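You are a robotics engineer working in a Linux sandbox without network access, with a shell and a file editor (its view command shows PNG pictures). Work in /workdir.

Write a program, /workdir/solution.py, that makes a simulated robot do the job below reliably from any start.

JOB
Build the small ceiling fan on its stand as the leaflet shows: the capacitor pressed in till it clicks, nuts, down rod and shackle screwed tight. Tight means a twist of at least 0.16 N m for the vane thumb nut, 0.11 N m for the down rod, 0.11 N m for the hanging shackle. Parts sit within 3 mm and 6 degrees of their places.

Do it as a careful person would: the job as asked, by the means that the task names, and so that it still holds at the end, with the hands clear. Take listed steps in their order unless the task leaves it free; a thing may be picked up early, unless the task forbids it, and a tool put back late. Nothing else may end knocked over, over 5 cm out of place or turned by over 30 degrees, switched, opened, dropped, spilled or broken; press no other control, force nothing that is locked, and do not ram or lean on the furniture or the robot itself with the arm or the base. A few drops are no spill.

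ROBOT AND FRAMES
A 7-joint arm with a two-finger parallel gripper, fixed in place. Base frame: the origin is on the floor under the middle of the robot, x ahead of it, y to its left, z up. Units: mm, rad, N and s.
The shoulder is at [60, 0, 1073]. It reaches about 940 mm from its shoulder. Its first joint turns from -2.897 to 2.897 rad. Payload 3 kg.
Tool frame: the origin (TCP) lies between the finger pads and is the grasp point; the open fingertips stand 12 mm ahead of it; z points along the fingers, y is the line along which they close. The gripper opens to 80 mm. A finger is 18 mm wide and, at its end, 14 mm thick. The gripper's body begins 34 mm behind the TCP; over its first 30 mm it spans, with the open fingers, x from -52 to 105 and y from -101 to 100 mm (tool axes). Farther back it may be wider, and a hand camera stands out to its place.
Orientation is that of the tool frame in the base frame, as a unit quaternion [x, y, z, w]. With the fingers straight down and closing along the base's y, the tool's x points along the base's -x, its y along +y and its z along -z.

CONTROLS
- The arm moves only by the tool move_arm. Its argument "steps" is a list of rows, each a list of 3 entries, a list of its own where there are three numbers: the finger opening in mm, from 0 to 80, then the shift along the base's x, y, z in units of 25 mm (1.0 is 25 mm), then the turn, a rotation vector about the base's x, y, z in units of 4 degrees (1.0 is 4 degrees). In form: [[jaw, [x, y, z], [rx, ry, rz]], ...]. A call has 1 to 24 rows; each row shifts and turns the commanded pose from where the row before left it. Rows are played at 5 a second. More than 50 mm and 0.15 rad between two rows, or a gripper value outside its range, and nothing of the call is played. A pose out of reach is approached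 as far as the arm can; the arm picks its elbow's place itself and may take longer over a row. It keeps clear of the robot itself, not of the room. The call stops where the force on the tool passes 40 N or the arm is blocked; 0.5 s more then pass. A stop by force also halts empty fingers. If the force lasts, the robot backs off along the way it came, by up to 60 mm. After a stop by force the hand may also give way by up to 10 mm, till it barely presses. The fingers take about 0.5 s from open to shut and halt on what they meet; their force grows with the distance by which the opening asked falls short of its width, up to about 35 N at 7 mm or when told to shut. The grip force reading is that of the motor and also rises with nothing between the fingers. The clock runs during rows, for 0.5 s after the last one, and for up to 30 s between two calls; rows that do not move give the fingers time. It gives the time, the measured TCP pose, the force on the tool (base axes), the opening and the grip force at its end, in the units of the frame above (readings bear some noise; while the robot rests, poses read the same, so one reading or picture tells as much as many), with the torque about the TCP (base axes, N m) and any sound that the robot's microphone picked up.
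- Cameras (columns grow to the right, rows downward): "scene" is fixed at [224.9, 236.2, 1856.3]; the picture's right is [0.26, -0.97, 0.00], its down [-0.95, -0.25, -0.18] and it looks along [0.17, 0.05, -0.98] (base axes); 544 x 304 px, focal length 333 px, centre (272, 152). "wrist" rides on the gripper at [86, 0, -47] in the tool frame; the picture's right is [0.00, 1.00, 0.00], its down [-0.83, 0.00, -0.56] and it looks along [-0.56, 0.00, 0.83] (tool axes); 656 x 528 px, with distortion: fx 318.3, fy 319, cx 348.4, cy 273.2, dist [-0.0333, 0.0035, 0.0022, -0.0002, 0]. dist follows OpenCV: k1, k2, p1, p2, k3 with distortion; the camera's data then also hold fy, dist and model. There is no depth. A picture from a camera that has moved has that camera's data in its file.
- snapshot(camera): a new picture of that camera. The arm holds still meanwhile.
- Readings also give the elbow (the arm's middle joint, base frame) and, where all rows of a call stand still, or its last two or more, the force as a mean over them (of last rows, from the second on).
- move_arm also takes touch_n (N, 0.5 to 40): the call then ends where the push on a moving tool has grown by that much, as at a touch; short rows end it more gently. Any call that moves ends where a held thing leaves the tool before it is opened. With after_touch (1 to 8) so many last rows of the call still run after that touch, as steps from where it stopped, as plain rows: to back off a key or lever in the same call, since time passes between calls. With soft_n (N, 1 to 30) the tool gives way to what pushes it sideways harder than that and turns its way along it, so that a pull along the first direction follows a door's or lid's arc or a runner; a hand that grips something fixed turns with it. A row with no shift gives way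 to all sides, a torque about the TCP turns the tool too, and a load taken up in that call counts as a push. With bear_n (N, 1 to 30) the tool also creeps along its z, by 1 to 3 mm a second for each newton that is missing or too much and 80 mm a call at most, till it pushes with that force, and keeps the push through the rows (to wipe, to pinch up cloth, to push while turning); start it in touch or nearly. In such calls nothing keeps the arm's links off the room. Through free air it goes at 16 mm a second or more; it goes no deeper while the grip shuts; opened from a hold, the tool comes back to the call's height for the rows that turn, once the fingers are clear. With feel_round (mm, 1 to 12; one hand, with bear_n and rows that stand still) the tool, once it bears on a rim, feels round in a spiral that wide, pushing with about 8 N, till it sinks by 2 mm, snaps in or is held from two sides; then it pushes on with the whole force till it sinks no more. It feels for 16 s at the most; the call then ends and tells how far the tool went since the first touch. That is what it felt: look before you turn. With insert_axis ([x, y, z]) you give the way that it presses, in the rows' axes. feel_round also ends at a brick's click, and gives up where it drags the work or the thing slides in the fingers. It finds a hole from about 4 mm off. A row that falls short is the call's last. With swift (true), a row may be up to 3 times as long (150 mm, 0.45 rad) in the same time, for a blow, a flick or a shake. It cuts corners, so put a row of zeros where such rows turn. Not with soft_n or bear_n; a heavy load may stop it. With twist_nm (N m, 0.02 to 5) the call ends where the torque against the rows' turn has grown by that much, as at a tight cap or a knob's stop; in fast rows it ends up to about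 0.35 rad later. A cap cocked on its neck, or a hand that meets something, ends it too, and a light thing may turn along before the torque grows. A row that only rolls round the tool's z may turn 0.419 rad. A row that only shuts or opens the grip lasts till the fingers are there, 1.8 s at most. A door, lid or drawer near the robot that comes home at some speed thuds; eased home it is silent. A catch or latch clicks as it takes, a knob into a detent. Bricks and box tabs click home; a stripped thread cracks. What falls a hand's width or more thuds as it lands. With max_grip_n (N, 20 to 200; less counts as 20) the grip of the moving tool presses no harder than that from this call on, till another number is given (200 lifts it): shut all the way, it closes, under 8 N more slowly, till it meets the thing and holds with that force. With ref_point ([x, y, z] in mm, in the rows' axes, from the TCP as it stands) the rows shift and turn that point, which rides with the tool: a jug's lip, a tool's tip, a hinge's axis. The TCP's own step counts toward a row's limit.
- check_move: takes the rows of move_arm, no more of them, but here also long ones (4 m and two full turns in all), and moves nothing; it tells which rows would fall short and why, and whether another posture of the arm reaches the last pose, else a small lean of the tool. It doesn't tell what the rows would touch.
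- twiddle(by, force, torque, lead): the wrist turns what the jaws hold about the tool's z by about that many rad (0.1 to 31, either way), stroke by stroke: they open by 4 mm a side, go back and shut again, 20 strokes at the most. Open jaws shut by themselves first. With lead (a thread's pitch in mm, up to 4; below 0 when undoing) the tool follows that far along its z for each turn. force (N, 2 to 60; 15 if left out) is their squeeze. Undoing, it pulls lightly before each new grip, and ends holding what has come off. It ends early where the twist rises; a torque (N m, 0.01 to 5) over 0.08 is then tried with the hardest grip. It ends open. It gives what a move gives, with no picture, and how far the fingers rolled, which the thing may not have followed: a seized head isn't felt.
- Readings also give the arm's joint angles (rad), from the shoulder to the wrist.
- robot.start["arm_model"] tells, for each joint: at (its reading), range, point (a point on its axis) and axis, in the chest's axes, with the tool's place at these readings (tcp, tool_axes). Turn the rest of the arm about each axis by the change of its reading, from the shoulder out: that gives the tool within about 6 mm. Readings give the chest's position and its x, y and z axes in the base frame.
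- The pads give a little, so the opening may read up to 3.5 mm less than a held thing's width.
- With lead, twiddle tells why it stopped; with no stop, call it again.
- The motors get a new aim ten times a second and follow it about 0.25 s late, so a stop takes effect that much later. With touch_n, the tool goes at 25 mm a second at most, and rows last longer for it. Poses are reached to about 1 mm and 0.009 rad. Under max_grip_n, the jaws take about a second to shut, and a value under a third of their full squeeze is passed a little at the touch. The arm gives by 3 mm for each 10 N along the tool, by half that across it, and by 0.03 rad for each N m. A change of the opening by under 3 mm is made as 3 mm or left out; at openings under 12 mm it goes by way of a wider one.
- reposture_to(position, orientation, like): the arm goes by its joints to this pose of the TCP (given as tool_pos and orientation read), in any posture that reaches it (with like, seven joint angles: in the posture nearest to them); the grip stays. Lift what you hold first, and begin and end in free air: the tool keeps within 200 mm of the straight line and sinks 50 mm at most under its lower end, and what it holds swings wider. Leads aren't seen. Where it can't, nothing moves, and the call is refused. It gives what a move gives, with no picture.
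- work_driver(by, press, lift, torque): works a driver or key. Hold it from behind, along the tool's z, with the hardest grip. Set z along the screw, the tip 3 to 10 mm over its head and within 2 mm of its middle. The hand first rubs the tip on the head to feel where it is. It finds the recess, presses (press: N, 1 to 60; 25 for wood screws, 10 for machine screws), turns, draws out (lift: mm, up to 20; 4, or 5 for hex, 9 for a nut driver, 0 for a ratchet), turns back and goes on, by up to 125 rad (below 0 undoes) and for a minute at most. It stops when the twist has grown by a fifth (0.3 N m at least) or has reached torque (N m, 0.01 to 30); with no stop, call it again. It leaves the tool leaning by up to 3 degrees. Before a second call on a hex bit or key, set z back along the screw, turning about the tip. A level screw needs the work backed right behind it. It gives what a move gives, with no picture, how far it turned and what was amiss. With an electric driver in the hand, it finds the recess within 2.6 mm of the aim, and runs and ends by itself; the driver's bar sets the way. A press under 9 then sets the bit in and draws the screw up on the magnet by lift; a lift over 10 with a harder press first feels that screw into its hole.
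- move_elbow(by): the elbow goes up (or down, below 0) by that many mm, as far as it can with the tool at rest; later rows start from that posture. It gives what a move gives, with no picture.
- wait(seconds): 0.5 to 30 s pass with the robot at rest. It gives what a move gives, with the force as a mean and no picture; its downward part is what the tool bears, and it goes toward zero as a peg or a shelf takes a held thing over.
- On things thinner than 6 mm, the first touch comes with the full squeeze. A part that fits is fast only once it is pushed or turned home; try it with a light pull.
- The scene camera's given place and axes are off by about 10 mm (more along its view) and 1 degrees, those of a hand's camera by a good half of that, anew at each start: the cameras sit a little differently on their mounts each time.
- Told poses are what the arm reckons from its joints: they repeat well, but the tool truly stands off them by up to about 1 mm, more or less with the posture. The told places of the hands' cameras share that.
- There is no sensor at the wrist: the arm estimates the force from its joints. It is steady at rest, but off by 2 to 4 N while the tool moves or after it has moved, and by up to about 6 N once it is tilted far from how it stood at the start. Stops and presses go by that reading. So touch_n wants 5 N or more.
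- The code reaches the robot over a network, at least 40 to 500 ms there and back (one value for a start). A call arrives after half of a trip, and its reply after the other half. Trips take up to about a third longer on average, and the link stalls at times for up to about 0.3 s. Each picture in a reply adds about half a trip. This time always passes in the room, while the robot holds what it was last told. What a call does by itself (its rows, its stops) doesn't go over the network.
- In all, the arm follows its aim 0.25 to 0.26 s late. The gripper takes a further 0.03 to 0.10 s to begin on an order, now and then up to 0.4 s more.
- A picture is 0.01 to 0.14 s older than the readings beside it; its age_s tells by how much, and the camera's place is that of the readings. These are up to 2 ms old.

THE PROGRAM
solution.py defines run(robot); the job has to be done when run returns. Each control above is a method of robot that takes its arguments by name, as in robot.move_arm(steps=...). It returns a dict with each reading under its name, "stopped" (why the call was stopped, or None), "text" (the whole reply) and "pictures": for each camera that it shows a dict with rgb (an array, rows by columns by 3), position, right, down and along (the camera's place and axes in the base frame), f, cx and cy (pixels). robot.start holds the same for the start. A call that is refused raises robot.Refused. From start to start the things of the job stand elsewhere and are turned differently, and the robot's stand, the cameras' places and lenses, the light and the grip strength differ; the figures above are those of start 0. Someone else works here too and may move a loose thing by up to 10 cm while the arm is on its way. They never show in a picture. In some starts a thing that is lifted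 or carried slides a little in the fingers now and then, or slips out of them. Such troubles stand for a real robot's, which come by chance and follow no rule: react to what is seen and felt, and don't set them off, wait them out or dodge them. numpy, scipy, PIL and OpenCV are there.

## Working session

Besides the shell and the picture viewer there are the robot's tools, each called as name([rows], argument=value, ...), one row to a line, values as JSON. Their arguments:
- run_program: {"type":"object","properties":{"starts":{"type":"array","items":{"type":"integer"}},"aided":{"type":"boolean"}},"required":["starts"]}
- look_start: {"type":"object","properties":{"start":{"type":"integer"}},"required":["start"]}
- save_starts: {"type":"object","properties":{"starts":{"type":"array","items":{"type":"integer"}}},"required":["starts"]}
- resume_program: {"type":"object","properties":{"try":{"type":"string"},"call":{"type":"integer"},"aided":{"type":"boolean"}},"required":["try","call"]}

Start 0 reads:
time: 0.0
tool_pos: [417.9, -104.9, 1101.2]
orientation: [0.0, 1.0, 0.0, 0.0]
force: [0.0, 0.0, 0.0]
torque: [0.0, 0.0, 0.0]
width: 79.9
gripper_force: 0.0
joint angles: [-0.269, -0.567, -0.016, 2.545, -0.009, 1.164, -0.278]
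elbow: [-37.1, 25.0, 1384.2]
chest position: [0.1, 0.1, 1073.0]
chest axes: [[1.0, 0.0, 0.0], [0.0, 1.0, 0.0], [0.0, 0.0, 1.0]]
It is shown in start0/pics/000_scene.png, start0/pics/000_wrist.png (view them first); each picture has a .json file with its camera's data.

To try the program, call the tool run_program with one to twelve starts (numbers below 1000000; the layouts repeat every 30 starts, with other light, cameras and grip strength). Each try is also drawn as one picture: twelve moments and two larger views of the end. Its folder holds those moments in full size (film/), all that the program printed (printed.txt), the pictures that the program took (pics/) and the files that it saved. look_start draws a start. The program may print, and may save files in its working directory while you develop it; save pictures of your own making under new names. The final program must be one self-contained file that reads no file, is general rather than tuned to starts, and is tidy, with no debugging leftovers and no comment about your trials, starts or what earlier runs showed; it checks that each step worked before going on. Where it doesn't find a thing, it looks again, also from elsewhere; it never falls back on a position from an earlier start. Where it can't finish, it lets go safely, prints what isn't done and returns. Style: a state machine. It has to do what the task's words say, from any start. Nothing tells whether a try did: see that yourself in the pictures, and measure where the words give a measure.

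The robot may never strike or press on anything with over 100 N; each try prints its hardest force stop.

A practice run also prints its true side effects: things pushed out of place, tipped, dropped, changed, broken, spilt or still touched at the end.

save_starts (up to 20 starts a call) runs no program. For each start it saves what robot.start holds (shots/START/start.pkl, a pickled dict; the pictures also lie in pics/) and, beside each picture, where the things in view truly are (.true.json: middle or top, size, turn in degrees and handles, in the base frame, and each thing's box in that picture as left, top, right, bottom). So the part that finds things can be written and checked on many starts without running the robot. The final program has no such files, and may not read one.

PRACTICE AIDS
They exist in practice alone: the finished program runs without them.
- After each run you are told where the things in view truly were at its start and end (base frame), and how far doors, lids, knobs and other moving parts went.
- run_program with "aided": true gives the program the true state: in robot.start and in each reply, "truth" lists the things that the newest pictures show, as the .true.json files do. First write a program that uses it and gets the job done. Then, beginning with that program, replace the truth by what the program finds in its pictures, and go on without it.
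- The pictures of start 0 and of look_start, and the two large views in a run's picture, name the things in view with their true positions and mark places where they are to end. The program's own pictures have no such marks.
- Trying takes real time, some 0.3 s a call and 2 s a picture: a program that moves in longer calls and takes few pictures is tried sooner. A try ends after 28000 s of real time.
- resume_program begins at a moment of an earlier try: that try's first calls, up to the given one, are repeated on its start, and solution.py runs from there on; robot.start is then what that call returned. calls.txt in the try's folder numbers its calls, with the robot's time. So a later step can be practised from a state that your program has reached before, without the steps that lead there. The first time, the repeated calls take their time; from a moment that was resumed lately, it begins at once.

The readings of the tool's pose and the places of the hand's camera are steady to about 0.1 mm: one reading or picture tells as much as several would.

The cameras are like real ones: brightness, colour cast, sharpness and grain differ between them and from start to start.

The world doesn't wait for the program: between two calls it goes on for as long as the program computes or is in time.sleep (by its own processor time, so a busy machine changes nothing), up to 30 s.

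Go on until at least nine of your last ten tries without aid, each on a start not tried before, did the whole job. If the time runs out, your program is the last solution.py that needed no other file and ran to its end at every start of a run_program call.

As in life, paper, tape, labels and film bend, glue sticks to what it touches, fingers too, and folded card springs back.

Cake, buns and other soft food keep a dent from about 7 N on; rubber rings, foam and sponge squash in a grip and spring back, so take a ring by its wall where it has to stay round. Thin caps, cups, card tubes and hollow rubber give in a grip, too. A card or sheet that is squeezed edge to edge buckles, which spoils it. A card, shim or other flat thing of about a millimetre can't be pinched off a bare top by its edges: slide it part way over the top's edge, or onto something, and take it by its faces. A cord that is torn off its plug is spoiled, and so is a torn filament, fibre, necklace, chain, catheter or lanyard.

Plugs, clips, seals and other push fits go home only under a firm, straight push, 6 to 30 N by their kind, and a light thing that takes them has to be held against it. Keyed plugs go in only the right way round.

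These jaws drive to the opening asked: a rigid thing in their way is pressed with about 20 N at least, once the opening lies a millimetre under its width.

```bash
cd /workdir; ls -laR . | head -50; cat start0/pics/*.json; nproc; free -g; python3 -c "import cv2, scipy, numpy; print(cv2.__version__, scipy.__version__, numpy.__version__)"
```

```text
.:
total 16
drwxr-xr-x  4 agent agent 4096 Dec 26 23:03 .
drwxr-xr-x 22 root  root  4096 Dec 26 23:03 ..
drwxr-xr-x  2 agent agent 4096 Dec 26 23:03 pics
drwxr-xr-x  3 agent agent 4096 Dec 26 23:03 start0

./pics:
total 8
drwxr-xr-x 2 agent agent 4096 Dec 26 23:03 .
drwxr-xr-x 4 agent agent 4096 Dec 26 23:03 ..

./start0:
total 12
drwxr-xr-x 3 agent agent 4096 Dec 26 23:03 .
drwxr-xr-x 4 agent agent 4096 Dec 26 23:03 ..
drwxr-xr-x 2 agent agent 4096 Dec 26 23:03 pics

./start0/pics:
total 740
drwxr-xr-x 2 agent agent   4096 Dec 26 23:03 .
drwxr-xr-x 3 agent agent   4096 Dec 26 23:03 ..
-rw-r--r-- 1 agent agent    195 Jan  1  1970 000_scene.json
-rw-r--r-- 1 agent agent 293650 Jan  1  1970 000_scene.png
-rw-r--r-- 1 agent agent    272 Jan  1  1970 000_wrist.json
-rw-r--r-- 1 agent agent 445728 Jan  1  1970 000_wrist.png
{"position": [224.9, 236.2, 1856.3], "right": [0.2584, -0.966, 0.0], "down": [-0.9508, -0.2544, -0.1767], "along": [0.1707, 0.0457, -0.9843], "f": 333.4, "cx": 272.0, "cy": 152.0, "age_s": 0.087}{"position": [333.3, -105.1, 1148.3], "right": [-0.0002, 1.0, 0.001], "down": [0.8271, -0.0004, 0.5621], "along": [0.5621, 0.001, -0.8271], "f": 318.3, "cx": 348.4, "cy": 273.2, "fy": 319.0, "dist": [-0.0333, 0.0035, 0.0022, -0.0002, 0], "model": "radial", "age_s": 0.104}2
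               total        used        free      shared  buff/cache   available
Mem:               3           0           3           0           0           3
Swap:              0           0           0
4.12.0 1.16.1 2.3.5
```

View /workdir/start0/pics/000_scene.png

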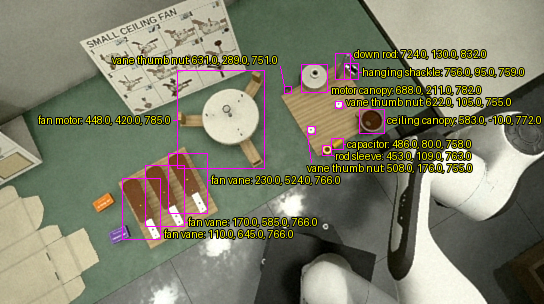

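View /workdir/start0/pics/000_wrist.png

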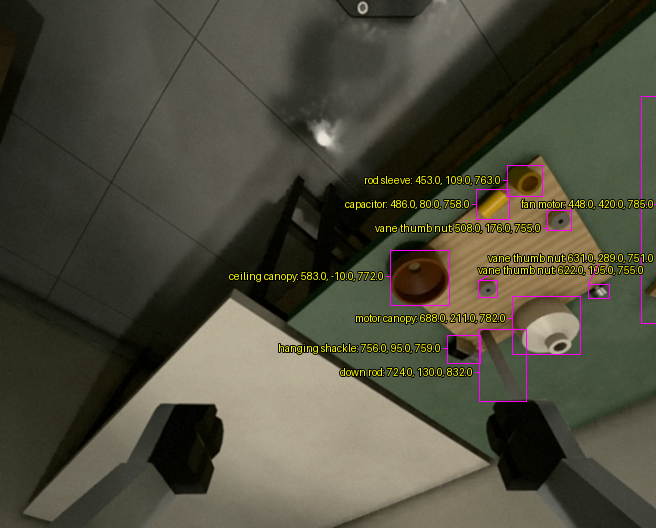

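save_starts(starts=[0,1,2,3,4,5,6,7,8,9,10,11,12,13,14,15,16,17,18,19])

```text
shots/0: start.pkl, pics/000_scene.true.json, pics/000_wrist.true.json
shots/1: start.pkl, pics/000_scene.true.json, pics/000_wrist.true.json
shots/2: start.pkl, pics/000_scene.true.json, pics/000_wrist.true.json
shots/3: start.pkl, pics/000_scene.true.json, pics/000_wrist.true.json
shots/4: start.pkl, pics/000_scene.true.json, pics/000_wrist.true.json
shots/5: start.pkl, pics/000_scene.true.json, pics/000_wrist.true.json
shots/6: start.pkl, pics/000_scene.true.json, pics/000_wrist.true.json
shots/7: start.pkl, pics/000_scene.true.json, pics/000_wrist.true.json
shots/8: start.pkl, pics/000_scene.true.json, pics/000_wrist.true.json
shots/9: start.pkl, pics/000_scene.true.json, pics/000_wrist.true.json
shots/10: start.pkl, pics/000_scene.true.json, pics/000_wrist.true.json
shots/11: start.pkl, pics/000_scene.true.json, pics/000_wrist.true.json
shots/12: start.pkl, pics/000_scene.true.json, pics/000_wrist.true.json
shots/13: start.pkl, pics/000_scene.true.json, pics/000_wrist.true.json
shots/14: start.pkl, pics/000_scene.true.json, pics/000_wrist.true.json
shots/15: start.pkl, pics/000_scene.true.json, pics/000_wrist.true.json
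shots/16: start.pkl, pics/000_scene.true.json, pics/000_wrist.true.json
shots/17: start.pkl, pics/000_scene.true.json, pics/000_wrist.true.json
shots/18: start.pkl, pics/000_scene.true.json, pics/000_wrist.true.json
shots/19: start.pkl, pics/000_scene.true.json, pics/000_wrist.true.json
```

look_start(start=1)

```text
time: 0.0
tool_pos: [135.6, 521.9, 1032.0]
orientation: [0.0, 1.0, 0.0, 0.0]
force: [0.0, 0.0, 0.0]
torque: [0.0, 0.0, 0.0]
width: 80.0
gripper_force: 0.2
joint angles: [1.408, -0.017, 0.019, 2.196, 0.002, 0.963, 1.426]
elbow: [71.0, 75.9, 1389.9]
chest position: [-0.1, -0.1, 1072.9]
chest axes: [[1.0, 0.0, 0.0], [0.0, 1.0, 0.0], [0.0, 0.0, 1.0]]
pictures: runs/002_start1/pics/000_scene.png, runs/002_start1/pics/000_wrist.png
```

```bash
cd /workdir; cat shots/0/pics/000_scene.true.json; echo; python3 -c "
import pickle
d=pickle.load(open('shots/0/start.pkl','rb'))
for k,v in d.items():
    if k=='pictures':
        for c,p in v.items(): print(c,{a:(b if a!='rgb' else b.shape) for a,b in p.items()})
    else: print(k,v)
"; ls shots/0/pics
```

```text
{"time_s": 0.0, "things": [{"name": "fan motor", "centre": [448.0, 420.0, 785.0], "size": [332.0, 287.0, 90.0], "yaw": -45.0, "tilt": 0, "foot_top_z": [740.0, 830.0], "box": [177, 70, 264, 168]}, {"name": "fan vane", "centre": [110.0, 645.0, 766.0], "size": [214.0, 56.0, 12.0], "yaw": 45.0, "tilt": 0, "foot_top_z": [760.0, 772.0], "box": [122, 178, 160, 239]}, {"name": "fan vane", "centre": [170.0, 585.0, 766.0], "size": [214.0, 56.0, 12.0], "yaw": 45.0, "tilt": 0, "foot_top_z": [760.0, 772.0], "box": [145, 165, 184, 226]}, {"name": "fan vane", "centre": [230.0, 524.0, 766.0], "size": [214.0, 56.0, 12.0], "yaw": 45.0, "tilt": 0, "foot_top_z": [760.0, 772.0], "box": [168, 153, 207, 213]}, {"name": "motor canopy",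 "centre": [688.0, 211.0, 782.0], "size": [87.0, 87.0, 68.0], "yaw": -137.0, "tilt": 0, "foot_top_z": [748.0, 816.0], "box": [301, 64, 327, 92]}, {"name": "rod sleeve", "centre": [453.0, 109.0, 763.0], "size": [28.0, 28.0, 30.0], "yaw": -55.0, "tilt": 0, "foot_top_z": [748.0, 778.0], "box": [322, 145, 331, 155]}, {"name": "ceiling canopy", "centre": [583.0, -10.0, 772.0], "size": [78.0, 78.0, 48.0], "yaw": 120.0, "tilt": 0, "foot_top_z": [748.0, 796.0], "box": [359, 109, 384, 133]}, {"name": "vane thumb nut", "centre": [622.0, 105.0, 755.0], "size": [25.0, 25.0, 14.0], "yaw": 60.0, "tilt": 0, "foot_top_z": [748.0, 762.0], "box": [335, 101, 342, 108]}, {"name": "vane thumb nut", "centre": [508.0, 176.0, 755.0], "size": [25.0, 25.0, 14.0], "yaw": -45.0, "tilt": 0, "foot_top_z": [748.0, 762.0], "box": [307, 126, 315, 134]}, {"name": "vane thumb nut", "centre": [631.0, 289.0, 751.0], "size": [25.0, 25.0, 14.0], "yaw": -168.0, "tilt": 51, "foot_top_z": [734.0, 768.0], "box": [284, 86, 291, 93]}, {"name": "capacitor", "centre": [486.0, 80.0, 758.0], "size": [20.0, 20.0, 36.0], "yaw": 50.0, "tilt": 90, "foot_top_z": [746.0, 770.0], "box": [331, 138, 343, 149]}, {"name": "down rod", "centre": [724.0, 130.0, 832.0], "size": [18.0, 18.0, 169.0], "yaw": -45.0, "tilt": 0, "foot_top_z": [748.0, 917.0], "box": [335, 53, 350, 79]}, {"name": "hanging shackle", "centre": [756.0, 95.0, 759.0], "size": [30.0, 26.0, 50.0], "yaw": -23.0, "tilt": 96, "foot_top_z": [740.0, 779.0], "box": [344, 63, 358, 79]}]}
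stopped None
text time: 0.0
tool_pos: [417.9, -104.9, 1101.2]
orientation: [0.0, 1.0, 0.0, 0.0]
force: [0.0, 0.0, 0.0]
torque: [0.0, 0.0, 0.0]
width: 79.9
gripper_force: 0.0
joint angles: [-0.269, -0.567, -0.016, 2.545, -0.009, 1.164, -0.278]
elbow: [-37.1, 25.0, 1384.2]
chest position: [0.1, 0.1, 1073.0]
chest axes: [[1.0, 0.0, 0.0], [0.0, 1.0, 0.0], [0.0, 0.0, 1.0]]
time 0.0
tool_pos [417.9, -104.9, 1101.2]
orientation [0.0, 1.0, 0.0, 0.0]
force [0.0, 0.0, 0.0]
torque [0.0, 0.0, 0.0]
width 79.9
gripper_force 0.0
joint angles [-0.269, -0.567, -0.016, 2.545, -0.009, 1.164, -0.278]
elbow [-37.1, 25.0, 1384.2]
chest position [0.1, 0.1, 1073.0]
chest axes [[1.0, 0.0, 0.0], [0.0, 1.0, 0.0], [0.0, 0.0, 1.0]]
scene {'position': array([ 224.9,  236.2, 1856.3]), 'right': array([ 0.2584, -0.966 ,  0.    ]), 'down': array([-0.9508, -0.2544, -0.1767]), 'along': array([ 0.1707,  0.0457, -0.9843]), 'f': 333.4, 'cx': 272.0, 'cy': 152.0, 'age_s': 0.087, 'rgb': (304, 544, 3)}
wrist {'position': array([ 333.3, -105.1, 1148.3]), 'right': array([-2.e-04,  1.e+00,  1.e-03]), 'down': array([ 8.271e-01, -4.000e-04,  5.621e-01]), 'along': array([ 0.5621,  0.001 , -0.8271]), 'f': 318.3, 'cx': 348.4, 'cy': 273.2, 'fy': 319.0, 'dist': array([-0.0333,  0.0035,  0.0022, -0.0002,  0.    ]), 'model': 'radial', 'age_s': 0.104, 'rgb': (528, 656, 3)}
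arm_model {'at': [-0.26808, -0.56793, -0.01518, 2.54434, -0.00855, 1.16483, -0.27768], 'range': [[-2.86234, 2.86234], [-1.72788, 1.72788], [-2.86234, 2.86234], [0.10472, 3.03687], [-2.86234, 2.86234], [-0.57596, 3.12414], [-3.64774, 2.07694]], 'point': [[60.0, 0.0, 0.0], [60.0, 0.0, 0.0], [-103.9, 45.0, 266.4], [-37.2, 25.4, 310.8], [333.3, -80.8, 235.0], [333.3, -80.8, 235.0], [418.0, -104.9, 128.1]], 'axis': [[0.0, 0.0, 1.0], [0.265, 0.9643, 0.0], [-0.5187, 0.1425, 0.843], [0.2772, 0.9608, 0.0081], [0.8837, -0.2516, -0.3946], [0.2739, 0.9617, 0.0002], [0.0004, 0.0001, -1.0]], 'slides': [False, False, False, False, False, False, False], 'tcp': [418.0, -104.9, 28.1], 'tool_axes': [[-1.0, -0.0002, -0.0004], [-0.0002, 1.0, 0.0001], [0.0004, 0.0001, -1.0]]}
000_scene.json
000_scene.png
000_scene.true.json
000_wrist.json
000_wrist.png
000_wrist.true.json
```

View /workdir/runs/002_start1/pics/000_scene.png

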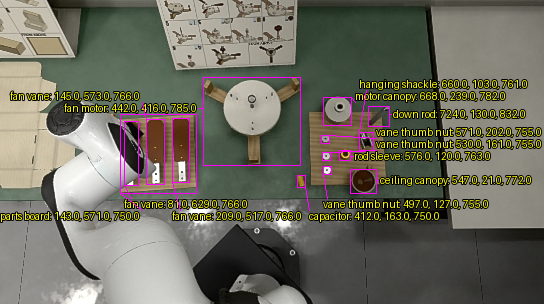

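View /workdir/runs/002_start1/pics/000_wrist.png

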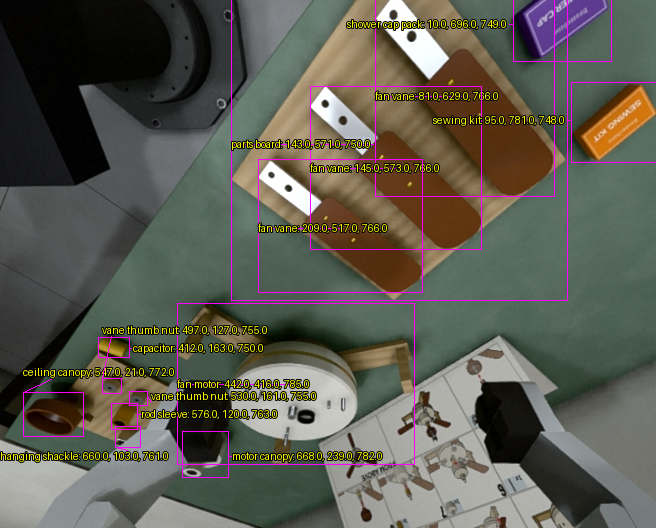

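save_starts(starts=[20,21,22,23,24,25,26,27,28,29])

```text
shots/20: start.pkl, pics/000_scene.true.json, pics/000_wrist.true.json
shots/21: start.pkl, pics/000_scene.true.json, pics/000_wrist.true.json
shots/22: start.pkl, pics/000_scene.true.json, pics/000_wrist.true.json
shots/23: start.pkl, pics/000_scene.true.json, pics/000_wrist.true.json
shots/24: start.pkl, pics/000_scene.true.json, pics/000_wrist.true.json
shots/25: start.pkl, pics/000_scene.true.json, pics/000_wrist.true.json
shots/26: start.pkl, pics/000_scene.true.json, pics/000_wrist.true.json
shots/27: start.pkl, pics/000_scene.true.json, pics/000_wrist.true.json
shots/28: start.pkl, pics/000_scene.true.json, pics/000_wrist.true.json
shots/29: start.pkl, pics/000_scene.true.json, pics/000_wrist.true.json
```

```bash
cd /workdir; cat > survey.py <<'E'
import json,pickle,numpy as np,cv2
for s in range(30):
    th={}
    L=[]
    for c in ('scene','wrist'):
        for t in json.load(open(f'shots/{s}/pics/000_{c}.true.json'))['things']:
            k=(t['name'],tuple(t['centre']))
            th[k]=t
    d=pickle.load(open(f'shots/{s}/start.pkl','rb'))
    print('==',s,d['tool_pos'],d['chest position'],d['pictures']['scene']['position'], d['pictures']['scene']['f'], d['pictures']['wrist']['f'])
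    for k,t in sorted(th.items()):
        print('  ',t['name'],[int(x) for x in t['centre']],[int(x) for x in t['size']],'yaw',t['yaw'],'tilt',t['tilt'],t['foot_top_z'],{a:b for a,b in t.items() if a not in('name','centre','size','yaw','tilt','foot_top_z','box')} or '')
E
python3 survey.py > survey.txt; head -150 survey.txt
```

```text
== 0 [417.9, -104.9, 1101.2] [0.1, 0.1, 1073.0] [ 224.9  236.2 1856.3] 333.4 318.3
   capacitor [486, 80, 758] [20, 20, 36] yaw 50.0 tilt 90 [746.0, 770.0] 
   ceiling canopy [583, -10, 772] [78, 78, 48] yaw 120.0 tilt 0 [748.0, 796.0] 
   down rod [724, 130, 832] [18, 18, 169] yaw -45.0 tilt 0 [748.0, 917.0] 
   fan motor [448, 420, 785] [332, 287, 90] yaw -45.0 tilt 0 [740.0, 830.0] 
   fan vane [110, 645, 766] [214, 56, 12] yaw 45.0 tilt 0 [760.0, 772.0] 
   fan vane [170, 585, 766] [214, 56, 12] yaw 45.0 tilt 0 [760.0, 772.0] 
   fan vane [230, 524, 766] [214, 56, 12] yaw 45.0 tilt 0 [760.0, 772.0] 
   hanging shackle [756, 95, 759] [30, 26, 50] yaw -23.0 tilt 96 [740.0, 779.0] 
   motor canopy [688, 211, 782] [87, 87, 68] yaw -137.0 tilt 0 [748.0, 816.0] 
   rod sleeve [453, 109, 763] [28, 28, 30] yaw -55.0 tilt 0 [748.0, 778.0] 
   vane thumb nut [508, 176, 755] [25, 25, 14] yaw -45.0 tilt 0 [748.0, 762.0] 
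   vane thumb nut [622, 105, 755] [25, 25, 14] yaw 60.0 tilt 0 [748.0, 762.0] 
   vane thumb nut [631, 289, 751] [25, 25, 14] yaw -168.0 tilt 51 [734.0, 768.0] 
== 1 [135.6, 521.9, 1032.0] [-0.1, -0.1, 1072.9] [ 250.3  163.6 1861.3] 340.5 318.3
   capacitor [412, 163, 750] [20, 20, 36] yaw 148.0 tilt 90 [739.0, 761.0] 
   ceiling canopy [547, 21, 772] [78, 78, 48] yaw -44.0 tilt 0 [748.0, 796.0] 
   down rod [724, 130, 832] [18, 18, 169] yaw -45.0 tilt 0 [748.0, 917.0] 
   fan motor [442, 416, 785] [332, 287, 90] yaw -43.0 tilt 0 [740.0, 830.0] 
   fan vane [81, 629, 766] [214, 56, 12] yaw 49.0 tilt 0 [760.0, 772.0] 
   fan vane [145, 573, 766] [214, 56, 12] yaw 49.0 tilt 0 [760.0, 772.0] 
   fan vane [209, 517, 766] [214, 56, 12] yaw 49.0 tilt 0 [760.0, 772.0] 
   hanging shackle [660, 103, 761] [30, 26, 50] yaw -29.0 tilt 90 [748.0, 774.0] 
   motor canopy [668, 239, 782] [87, 87, 68] yaw -7.0 tilt 0 [748.0, 816.0] 
   parts board [143, 571, 750] [250, 250, 20] yaw -41.0 tilt 0 [740.0, 760.0] 
   rod sleeve [576, 120, 763] [28, 28, 30] yaw -96.0 tilt 0 [748.0, 778.0] 
   sewing kit [95, 781, 748] [60, 36, 16] yaw -40.0 tilt 0 [740.0, 756.0] 
   shower cap pack [10, 696, 749] [58, 40, 18] yaw -51.0 tilt 0 [740.0, 758.0] 
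   vane thumb nut [497, 127, 755] [25, 25, 14] yaw 36.0 tilt 0 [748.0, 762.0] 
   vane thumb nut [530, 161, 755] [25, 25, 14] yaw 37.0 tilt 0 [748.0, 762.0] 
   vane thumb nut [571, 202, 755] [25, 25, 14] yaw -179.0 tilt 0 [748.0, 762.0] 
== 2 [477.2, -10.1, 1067.8] [-0.1, -0.1, 1073.0] [ 202.3  200.2 1817. ] 367.8 318.3
   capacitor [801, -2, 756] [20, 20, 36] yaw -47.0 tilt 113 [739.0, 772.0] 
   ceiling canopy [709, 11, 772] [78, 78, 48] yaw -140.0 tilt 0 [748.0, 796.0] 
   down rod [866, 130, 832] [18, 18, 169] yaw -45.0 tilt 0 [748.0, 917.0] 
   fan motor [568, 391, 785] [332, 287, 90] yaw 35.0 tilt 0 [740.0, 830.0] 
   fan vane [212, 628, 766] [214, 56, 12] yaw 47.0 tilt 0 [760.0, 772.0] 
   fan vane [274, 569, 766] [214, 56, 12] yaw 47.0 tilt 0 [760.0, 772.0] 
   fan vane [335, 511, 766] [214, 56, 12] yaw 47.0 tilt 0 [760.0, 772.0] 
   hanging shackle [823, 81, 773] [30, 26, 50] yaw -45.0 tilt 0 [748.0, 798.0] 
   motor canopy [763, 148, 782] [87, 87, 68] yaw -156.0 tilt 0 [748.0, 816.0] 
   parts board [745, 130, 750] [250, 250, 20] yaw -45.0 tilt 0 [740.0, 760.0] 
   rod sleeve [612, 67, 759] [28, 28, 30] yaw 58.0 tilt 21 [739.0, 779.0] 
   vane thumb nut [673, 180, 755] [25, 25, 14] yaw -135.0 tilt 0 [748.0, 762.0] 
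   vane thumb nut [750, 262, 755] [25, 25, 14] yaw -7.0 tilt 0 [748.0, 762.0] 
   vane thumb nut [812, 236, 755] [25, 25, 14] yaw 148.0 tilt 0 [748.0, 762.0] 
== 3 [477.0, 26.3, 1063.3] [-0.1, -0.1, 1073.2] [ 351.8   53.7 1855.4] 301.9 318.3
   capacitor [522, -407, 758] [20, 20, 36] yaw -130.0 tilt 90 [746.0, 770.0] 
   ceiling canopy [514, -561, 772] [78, 78, 48] yaw 94.0 tilt 0 [748.0, 796.0] 
   down rod [674, -520, 832] [18, 18, 169] yaw -88.0 tilt 0 [748.0, 917.0] 
   fan motor [631, -120, 785] [332, 287, 90] yaw -92.0 tilt 0 [740.0, 830.0] 
   fan vane [573, 282, 766] [214, 56, 12] yaw 3.0 tilt 0 [760.0, 772.0] 
   fan vane [578, 197, 766] [214, 56, 12] yaw 3.0 tilt 0 [760.0, 772.0] 
   fan vane [582, 112, 766] [214, 56, 12] yaw 3.0 tilt 0 [760.0, 772.0] 
   hanging shackle [728, -572, 757] [30, 26, 50] yaw -83.0 tilt 78 [737.0, 777.0] 
   motor canopy [658, -423, 782] [87, 87, 68] yaw -88.0 tilt 0 [748.0, 816.0] 
   parts board [575, 197, 750] [250, 250, 20] yaw -87.0 tilt 0 [740.0, 760.0] 
   rod sleeve [621, -529, 763] [28, 28, 30] yaw 166.0 tilt 0 [748.0, 778.0] 
   vane thumb nut [464, -344, 755] [25, 25, 14] yaw 59.0 tilt 0 [748.0, 762.0] 
   vane thumb nut [549, -338, 755] [25, 25, 14] yaw -88.0 tilt 0 [748.0, 762.0] 
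   vane thumb nut [624, -337, 755] [25, 25, 14] yaw 147.0 tilt 0 [748.0, 762.0] 
== 4 [311.6, 384.1, 1100.1] [-0.1, 0.0, 1073.1] [  20.5  276.3 2175.9] 416.2 318.3
   capacitor [680, 127, 758] [20, 20, 36] yaw -47.0 tilt 90 [748.0, 768.0] 
   ceiling canopy [714, -51, 767] [78, 78, 48] yaw -17.0 tilt 52 [715.0, 819.0] 
   down rod [795, 130, 832] [18, 18, 169] yaw -45.0 tilt 0 [748.0, 917.0] 
   fan motor [542, 442, 785] [332, 287, 90] yaw -43.0 tilt 0 [740.0, 830.0] 
   fan vane [155, 628, 766] [214, 56, 12] yaw 45.0 tilt 0 [760.0, 772.0] 
   fan vane [215, 568, 766] [214, 56, 12] yaw 45.0 tilt 0 [760.0, 772.0] 
   fan vane [276, 508, 766] [214, 56, 12] yaw 45.0 tilt 0 [760.0, 772.0] 
   hanging shackle [601, 45, 761] [30, 26, 50] yaw -97.0 tilt 90 [748.0, 774.0] 
   motor canopy [717, 212, 782] [87, 87, 68] yaw -134.0 tilt 0 [748.0, 816.0] 
   parts board [213, 566, 750] [250, 250, 20] yaw -45.0 tilt 0 [740.0, 760.0] 
   rod sleeve [651, 164, 763] [28, 28, 30] yaw 124.0 tilt 0 [748.0, 778.0] 
   vane thumb nut [564, 103, 755] [25, 25, 14] yaw -66.0 tilt 0 [748.0, 762.0] 
   vane thumb nut [682, 283, 755] [25, 25, 14] yaw 67.0 tilt 0 [748.0, 762.0] 
   vane thumb nut [766, 74, 755] [25, 25, 14] yaw 63.0 tilt 0 [748.0, 762.0] 
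== 5 [337.0, 413.7, 1059.4] [0.0, -0.2, 1073.1] [ 422.9  227.9 1881.7] 316.0 318.3
   capacitor [826, 101, 758] [20, 20, 36] yaw 39.0 tilt 90 [746.0, 770.0] 
   ceiling canopy [736, 58, 772] [78, 78, 48] yaw -87.0 tilt 0 [748.0, 796.0] 
   down rod [880, 169, 832] [18, 18, 169] yaw -54.0 tilt 0 [748.0, 917.0] 
   fan motor [583, 488, 785] [332, 287, 90] yaw -45.0 tilt 0 [740.0, 830.0] 
   fan vane [244, 711, 766] [214, 56, 12] yaw 44.0 tilt 0 [760.0, 772.0] 
   fan vane [303, 649, 766] [214, 56, 12] yaw 44.0 tilt 0 [760.0, 772.0] 
   fan vane [362, 588, 766] [214, 56, 12] yaw 44.0 tilt 0 [760.0, 772.0] 
   hanging shackle [810, 146, 761] [30, 26, 50] yaw -154.0 tilt 90 [748.0, 774.0] 
   motor canopy [837, 308, 781] [87, 87, 68] yaw -1.0 tilt 10 [737.0, 826.0] 
   parts board [301, 647, 750] [250, 250, 20] yaw -46.0 tilt 0 [740.0, 760.0] 
   rod sleeve [729, 202, 763] [28, 28, 30] yaw -173.0 tilt 0 [748.0, 778.0] 
   vane thumb nut [679, 174, 755] [25, 25, 14] yaw -165.0 tilt 0 [748.0, 762.0] 
   vane thumb nut [697, 243, 755] [25, 25, 14] yaw 113.0 tilt 0 [748.0, 762.0] 
   vane thumb nut [722, 283, 755] [25, 25, 14] yaw -54.0 tilt 0 [748.0, 762.0] 
== 6 [529.7, -77.6, 1013.5] [-0.1, 0.1, 1072.9] [ 580.9   50.5 1793. ] 323.8 318.3
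   capacitor [799, 77, 758] [20, 20, 36] yaw 105.0 tilt 90 [748.0, 768.0] 
   ceiling canopy [702, 89, 772] [78, 78, 48] yaw -130.0 tilt 0 [748.0, 796.0] 
   down rod [867, 182, 832] [18, 18, 169] yaw -48.0 tilt 0 [748.0, 917.0] 
   fan motor [554, 461, 785] [332, 287, 90] yaw -47.0 tilt 0 [740.0, 830.0] 
   fan vane [222, 701, 766] [214, 56, 12] yaw 48.0 tilt 0 [760.0, 772.0] 
   fan vane [286, 645, 766] [214, 56, 12] yaw 48.0 tilt 0 [760.0, 772.0] 
   fan vane [349, 588, 766] [214, 56, 12] yaw 48.0 tilt 0 [760.0, 772.0] 
   hanging shackle [786, 140, 761] [30, 26, 50] yaw -50.0 tilt 90 [748.0, 774.0] 
   motor canopy [792, 245, 782] [87, 87, 68] yaw -48.0 tilt 0 [748.0, 816.0] 
   parts board [747, 187, 750] [250, 250, 20] yaw -48.0 tilt 0 [740.0, 760.0] 
   rod sleeve [682, 183, 763] [28, 28, 30] yaw 75.0 tilt 0 [748.0, 778.0] 
   vane thumb nut [609, 197, 755] [25, 25, 14] yaw -48.0 tilt 0 [748.0, 762.0] 
   vane thumb nut [731, 204, 755] [25, 25, 14] yaw 146.0 tilt 0 [748.0, 762.0] 
   vane thumb nut [807, 379, 747] [25, 25, 14] yaw 73.0 tilt 0 [740.0, 754.0] 
== 7 [495.8, -14.4, 1102.6] [-0.1, 0.1, 1073.0] [ 554.6   73.1 1809.9] 325.4 318.3
   capacitor [754, 76, 750] [20, 20, 36] yaw -42.0 tilt 90 [736.0, 764.0] 
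   ceiling canopy [650, 71, 772] [78, 78, 48] yaw 138.0 tilt 0 [748.0, 796.0] 
   down rod [795, 201, 832] [18, 18, 169] yaw -45.0 tilt 0 [748.0, 917.0] 
   fan motor [507, 476, 785] [332, 287, 90] yaw -46.0 tilt 0 [740.0, 830.0] 
   fan vane [164, 703, 766] [214, 56, 12] yaw 43.0 tilt 0 [760.0, 772.0] 
   fan vane [222, 641, 766] [214, 56, 12] yaw 43.0 tilt 0 [760.0, 772.0] 
   fan vane [280, 579, 766] [214, 56, 12] yaw 43.0 tilt 0 [760.0, 772.0] 
   hanging shackle [789, 149, 761] [30, 26, 50] yaw 13.0 tilt 90 [748.0, 774.0] 
   motor canopy [718, 243, 782] [87, 87, 68] yaw -23.0 tilt 0 [748.0, 816.0] 
   rod sleeve [605, 200, 763] [28, 28, 30] yaw 119.0 tilt 0 [748.0, 778.0] 
   vane thumb nut [490, 199, 749] [25, 25, 14] yaw -12.0 tilt 17 [737.0, 760.0] 
   vane thumb nut [614, 132, 755] [25, 25, 14] yaw -135.0 tilt 0 [748.0, 762.0] 
   vane thumb nut [678, 364, 755] [25, 25, 14] yaw 41.0 tilt 0 [748.0, 762.0] 
== 8 [372.8, 406.4, 1080.8] [-0.0, -0.1, 1073.0] [ 401.5 -101.  1843.5] 280.8 318.3
   capacitor [679, 20, 758] [20, 20, 36] yaw -22.0 tilt 90 [746.0, 770.0] 
   ceiling canopy [784, -130, 767] [78, 78, 48] yaw 106.0 tilt 52 [715.0, 819.0] 
   down rod [865, 59, 832] [18, 18, 169] yaw -45.0 tilt 0 [748.0, 917.0] 
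   fan motor [602, 358, 785] [332, 287, 90] yaw -45.0 tilt 0 [740.0, 830.0] 
   fan vane [223, 551, 766] [214, 56, 12] yaw 52.0 tilt 0 [760.0, 772.0] 
   fan vane [289, 499, 766] [214, 56, 12] yaw 52.0 tilt 0 [760.0, 772.0] 
   fan vane [356, 446, 766] [214, 56, 12] yaw 52.0 tilt 0 [760.0, 772.0] 
   hanging shackle [591, 77, 761] [30, 26, 50] yaw 56.0 tilt 90 [748.0, 774.0] 
   motor canopy [807, 114, 782] [87, 87, 68] yaw -31.0 tilt 0 [748.0, 816.0] 
   parts board [288, 496, 750] [250, 250, 20] yaw -38.0 tilt 0 [740.0, 760.0] 
   rod sleeve [627, 37, 763] [28, 28, 30] yaw 41.0 tilt 0 [748.0, 778.0] 
   vane thumb nut [727, -21, 755] [25, 25, 14] yaw -156.0 tilt 0 [748.0, 762.0] 
   vane thumb nut [742, 182, 755] [25, 25, 14] yaw 2.0 tilt 0 [748.0, 762.0] 
   vane thumb nut [867, -8, 749] [25, 25, 14] yaw -34.0 tilt 16 [738.0, 759.0] 
== 9 [212.4, 318.9, 1011.3] [-0.0, -0.1, 1073.0] [ 168.6  298.5 1829.9] 347.4 318.3
   capacitor [622, 213, 758] [20, 20, 36] yaw 174.0 tilt 90 [748.0, 768.0] 
   ceiling canopy [724, 100, 772] [78, 78, 48] yaw -137.0 tilt 0 [748.0, 796.0] 
   down rod [834, 231, 832] [18, 18, 169] yaw -47.0 tilt 0 [748.0, 917.0] 
   fan motor [560, 539, 785] [332, 287, 90] yaw -46.0 tilt 0 [740.0, 830.0] 
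   fan vane [190, 750, 766] [214, 56, 12] yaw 46.0 tilt 0 [760.0, 772.0] 
   fan vane [252, 691, 766] [214, 56, 12] yaw 46.0 tilt 0 [760.0, 772.0] 
   fan vane [313, 632, 766] [214, 56, 12] yaw 46.0 tilt 0 [760.0, 772.0] 
   hanging shackle [879, 209, 759] [30, 26, 50] yaw -147.0 tilt 71 [738.0, 781.0] 
   motor canopy [771, 285, 782] [87, 87, 68] yaw -59.0 tilt 0 [748.0, 816.0] 
   rod sleeve [682, 205, 763] [28, 28, 30] yaw 136.0 tilt 0 [748.0, 778.0] 
   vane thumb nut [549, 265, 749] [25, 25, 14] yaw 121.0 tilt 16 [738.0, 759.0] 
   vane thumb nut [566, 201, 751] [25, 25, 14] yaw 156.0 tilt 55 [734.0, 769.0] 
   vane thumb nut [692, 363, 755] [25, 25, 14] yaw -16.0 tilt 0 [748.0, 762.0] 
== 10 [405.1, 322.4, 1110.7] [0.1, -0.0, 1073.1] [ 365.1 -111.9 2202.6] 375.2 318.3
```

```bash
cd /workdir; mkdir -p view; python3 -c "
import cv2,numpy as np,pickle
for g in range(3):
    ims=[]
    for s in range(g*10,g*10+10):
        d=pickle.load(open(f'shots/{s}/start.pkl','rb'))
        im=d['pictures']['scene']['rgb'][:,:,::-1].copy()
        cv2.putText(im,str(s),(5,20),0,0.7,(0,255,255),2)
        ims.append(im)
    ims+= [np.zeros_like(ims[0])]*2
    cv2.imwrite(f'view/scenes{g}.png',np.vstack([np.hstack(ims[i:i+3]) for i in range(0,12,3)]))
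"
```

```text
(no output)
```

View /workdir/view/scenes0.png

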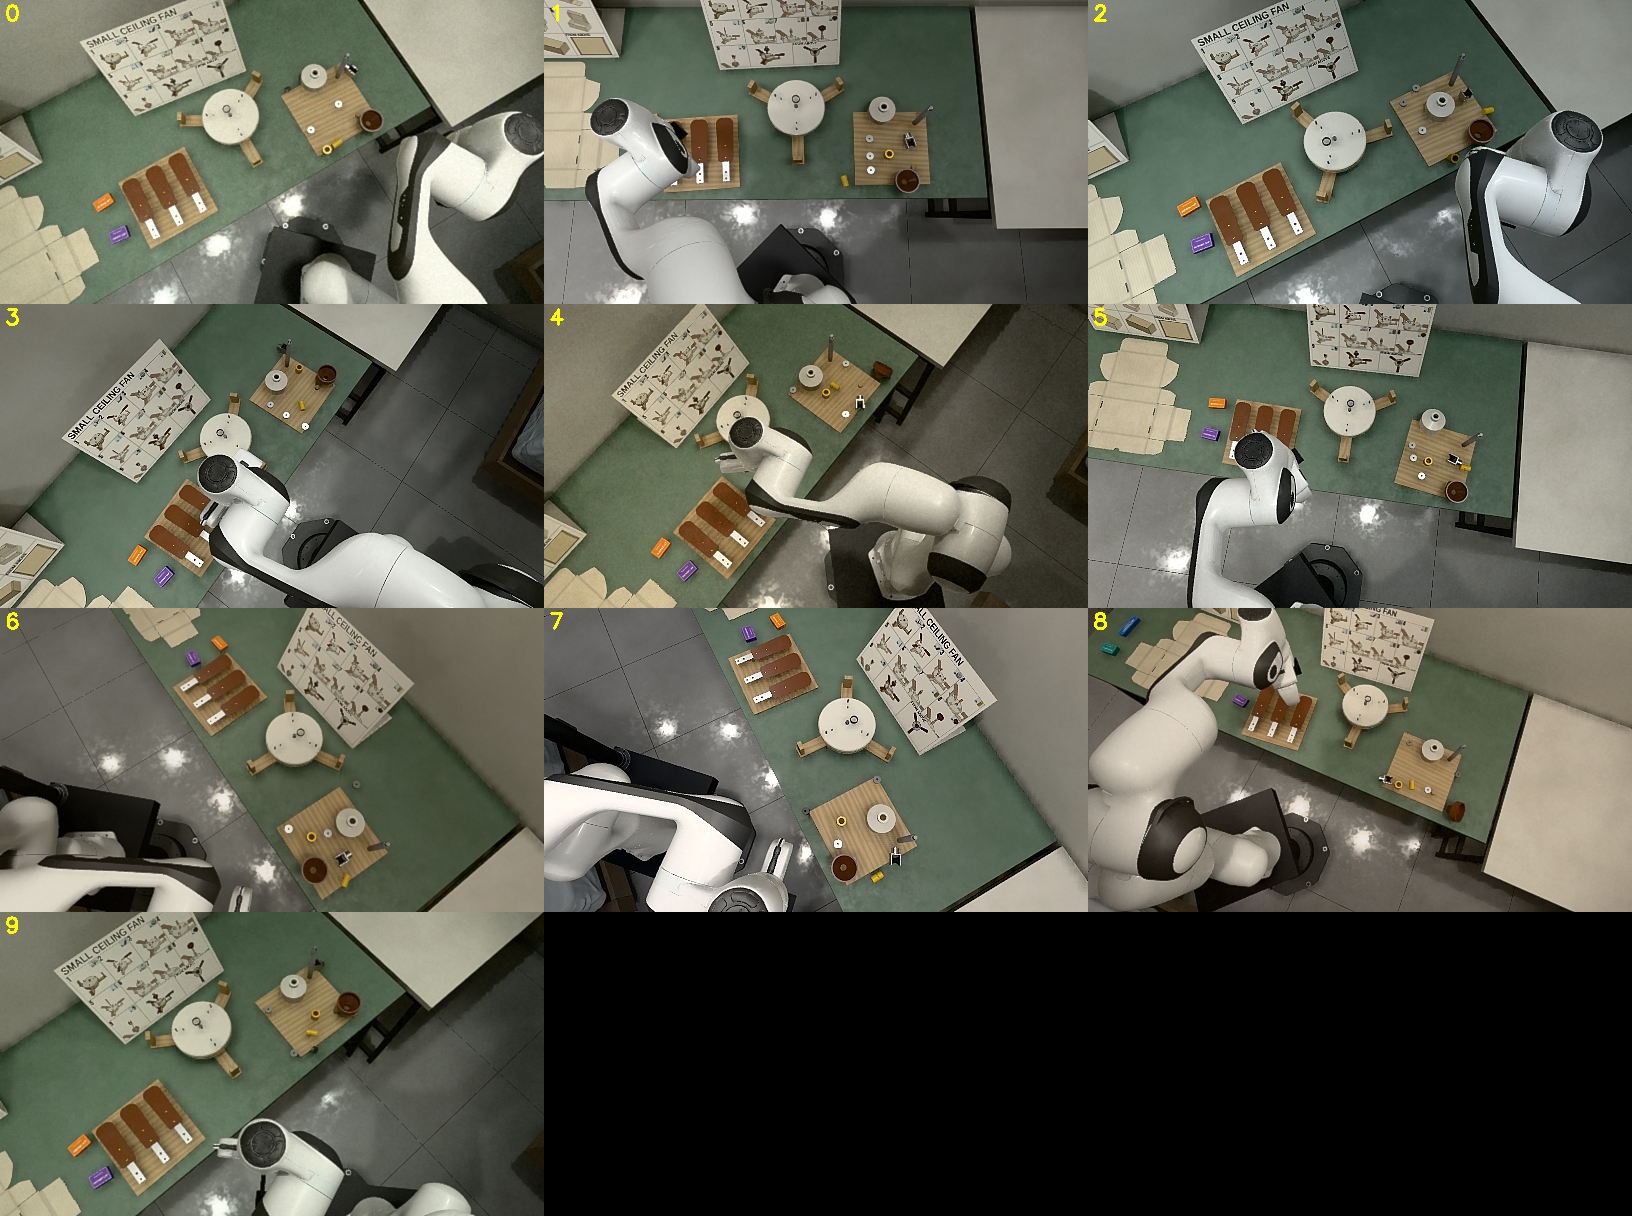

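```bash
cd /workdir; python3 - <<'E'
import re
txt=open('survey.txt').read().split('== ')[1:]
for b in txt:
    L=b.strip().split('\n')
    s=L[0].split()[0]
    out=[]
    for l in L[1:]:
        m=re.match(r'\s*(.*?) \[(.*?)\] \[(.*?)\] yaw (\S+) tilt (\S+)',l)
        n=m.group(1); c=m.group(2).replace(' ',''); 
        if n in('fan motor','down rod'): out.append(f'{n.split()[-1]} {c} y{m.group(4)[:-2]} t{m.group(5)}')
        elif n in('fan vane','parts board'): continue
        elif int(m.group(5))!=0 or n in('capacitor','hanging shackle'): out.append(f'{n[:4]} t{m.group(5)} z{c.split(",")[-1]}')
    print(s,' | '.join(out))
E
grep -oP '^\s+\K[a-z ]+' survey.txt | sort | uniq -c; grep -P '^\s+[a-z]' survey.txt | sed -E 's/^ +([a-z ]+) \[[^]]*\] (\[[^]]*\]).*/\1 \2/' | sort | uniq -c
```

```text
0 capa t90 z758 | rod 724,130,832 y-45 t0 | motor 448,420,785 y-45 t0 | hang t96 z759 | vane t51 z751
1 capa t90 z750 | rod 724,130,832 y-45 t0 | motor 442,416,785 y-43 t0 | hang t90 z761
2 capa t113 z756 | rod 866,130,832 y-45 t0 | motor 568,391,785 y35 t0 | hang t0 z773 | rod  t21 z759
3 capa t90 z758 | rod 674,-520,832 y-88 t0 | motor 631,-120,785 y-92 t0 | hang t78 z757
4 capa t90 z758 | ceil t52 z767 | rod 795,130,832 y-45 t0 | motor 542,442,785 y-43 t0 | hang t90 z761
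5 capa t90 z758 | rod 880,169,832 y-54 t0 | motor 583,488,785 y-45 t0 | hang t90 z761 | moto t10 z781
6 capa t90 z758 | rod 867,182,832 y-48 t0 | motor 554,461,785 y-47 t0 | hang t90 z761
7 capa t90 z750 | rod 795,201,832 y-45 t0 | motor 507,476,785 y-46 t0 | hang t90 z761 | vane t17 z749
8 capa t90 z758 | ceil t52 z767 | rod 865,59,832 y-45 t0 | motor 602,358,785 y-45 t0 | hang t90 z761 | vane t16 z749
9 capa t90 z758 | rod 834,231,832 y-47 t0 | motor 560,539,785 y-46 t0 | hang t71 z759 | vane t16 z749 | vane t55 z751
10 capa t90 z750 | rod 759,95,832 y-45 t0 | motor 467,367,785 y-42 t0 | hang t90 z761 | rod  t90 z754 | vane t16 z749
11 capa t90 z758 | rod 866,201,832 y-45 t0 | motor 589,490,785 y-45 t0 | hang t90 z761 | vane t17 z749
12 capa t90 z758 | rod 759,95,832 y-45 t0 | motor 483,384,785 y-45 t0 | hang t90 z758 | vane t50 z751 | vane t43 z751
13 capa t90 z758 | ceil t52 z767 | rod 868,141,832 y-43 t0 | motor 589,420,785 y-45 t0 | hang t90 z761
14 capa t90 z758 | rod 653,342,832 y-45 t0 | motor 377,632,785 y-45 t0 | hang t76 z758
15 capa t90 z750 | ceil t52 z767 | rod 830,165,832 y-45 t0 | motor 537,427,785 y54 t0 | hang t90 z761 | vane t16 z749
16 capa t90 z758 | rod 855,191,832 y-46 t0 | motor 598,499,785 y-44 t0 | hang t90 z761 | moto t9 z780
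17 capa t90 z758 | ceil t52 z767 | rod 830,24,832 y-45 t0 | motor 553,299,785 y42 t0 | hang t90 z761 | rod  t23 z759
18 capa t90 z758 | rod 604,-420,832 y-90 t0 | motor 597,-22,785 y-92 t0 | hang t90 z759 | vane t90 z752
19 capa t90 z758 | rod 833,106,832 y-44 t0 | motor 562,394,785 y-46 t0 | hang t90 z761 | vane t47 z751
20 capa t90 z758 | ceil t52 z767 | rod 795,201,832 y-45 t0 | motor 498,483,785 y-138 t0 | hang t90 z761 | rod  t90 z754
21 capa t90 z758 | rod 865,201,832 y-45 t0 | motor 589,490,785 y-45 t0 | hang t90 z761 | rod  t21 z759 | vane t16 z749
22 capa t90 z758 | ceil t52 z767 | rod 865,130,832 y-45 t0 | motor 605,441,785 y-44 t0 | hang t95 z761
23 capa t90 z758 | rod 724,201,832 y-45 t0 | motor 449,484,785 y138 t0 | hang t90 z761
24 capa t90 z758 | rod 830,95,832 y-45 t0 | motor 552,378,785 y-44 t0 | hang t90 z761 | vane t16 z749
25 capa t90 z758 | rod 795,59,832 y-45 t0 | motor 504,332,785 y-44 t0 | hang t90 z761 | rod  t23 z759 | vane t46 z751
26 capa t90 z758 | rod 866,201,832 y-45 t0 | motor 589,490,785 y-45 t0 | hang t90 z761
27 capa t90 z758 | rod 800,126,832 y-45 t0 | motor 525,424,785 y-47 t0 | hang t90 z761 | moto t9 z780
28 capa t90 z758 | rod 866,201,832 y-45 t0 | motor 615,512,785 y-43 t0 | hang t90 z761 | vane t16 z749
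29 capa t90 z758 | rod 795,59,832 y-45 t0 | motor 493,331,785 y-43 t0 | hang t90 z757 | rod  t90 z754
     30 capacitor 
     30 ceiling canopy 
     30 down rod 
     30 fan motor 
     90 fan vane 
     30 hanging shackle 
     30 motor canopy 
     22 parts board 
     30 rod sleeve 
      3 sewing kit 
      6 shower cap pack 
     89 vane thumb nut 
     30 capacitor [20, 20, 36]
     30 ceiling canopy [78, 78, 48]
     30 down rod [18, 18, 169]
     30 fan motor [332, 287, 90]
     90 fan vane [214, 56, 12]
     30 hanging shackle [30, 26, 50]
     30 motor canopy [87, 87, 68]
     22 parts board [250, 250, 20]
     30 rod sleeve [28, 28, 30]
      3 sewing kit [60, 36, 16]
      6 shower cap pack [58, 40, 18]
     89 vane thumb nut [25, 25, 14]
```

```bash
cd /workdir; cat > explib.py <<'E'
import numpy as np, pickle, cv2, json
from scipy.spatial.transform import Rotation as Rot
CAM_P=np.array([86.,0,-47]); CAM_R=np.array([[0,1.,0],[-0.8271,0,-0.5621],[-0.5621,0,0.8271]]).T
def unit(v): v=np.asarray(v,float); return v/np.linalg.norm(v)
def down(yaw):
    a=np.radians(yaw); x=np.array([-np.cos(a),-np.sin(a),0]); z=np.array([0,0,-1.]); return np.c_[x,np.cross(z,x),z]
class Arm:
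    def __init__(s,robot):
        s.r=robot; s.upd(robot.start); s.jaw=80; s.n=0
    def upd(s,o):
        s.o=o; s.p=np.array(o['tool_pos'],float); s.R=Rot.from_quat(o['orientation']).as_matrix(); return o
    def rows(s,p,R,jaw,step=45,ang=0.14):
        d=np.asarray(p,float)-s.p; w=Rot.from_matrix(R@s.R.T).as_rotvec()
        n=int(max(1,np.ceil(np.linalg.norm(d)/step),np.ceil(np.linalg.norm(w)/ang)))
        return [[float(jaw),(d/n/25).tolist(),(np.degrees(w)/n/4).tolist()] for _ in range(n)]
    def go(s,p,R=None,jaw=None,step=45,ang=0.14,**k):
        if R is None: R=s.R
        if jaw is not None: s.jaw=jaw
        rows=s.rows(p,R,s.jaw,step,ang)
        for i in range(0,len(rows),24):
            o=s.upd(s.r.move_arm(steps=rows[i:i+24],**k))
            if o['stopped']: print('STOPPED',o['stopped']); break
        return o
    def look(s,target,direction,dist,up=(0,0,1)):
        a=unit(direction); r=unit(np.cross(a,up)); d=np.cross(a,r)
        R=np.c_[r,d,a]@CAM_R.T
        p=np.asarray(target,float)-a*dist-R@CAM_P
        return p,R
    def snap(s,name,cam='wrist'):
        o=s.r.snapshot(camera=cam); 
        pickle.dump({k:v for k,v in o.items()},open(name+'.pkl','wb'))
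        cv2.imwrite(name+'.png',o['pictures'][cam]['rgb'][:,:,::-1]); return o
E
cat explib.py > solution.py; cat >> solution.py <<'E'
def run(robot):
    a=Arm(robot)
    print(robot.start['truth'])
    o=a.go([450,300,1100],down(45)); print(o['text'], o.keys(), o['pictures'].keys())
    a.snap('ov')
    L=np.array([617,707,850.]); 
    p,R=a.look(L,[.5,.5,-.7],400,up=(0,0,1))
    print(p,R)
    print(robot.check_move(steps=a.rows(p,R,80,1000,3))['text'])
    R2=R
    o=a.go(p,R); print(o['text'])
    a.snap('leaf0')
E
```

```text
(no output)
```

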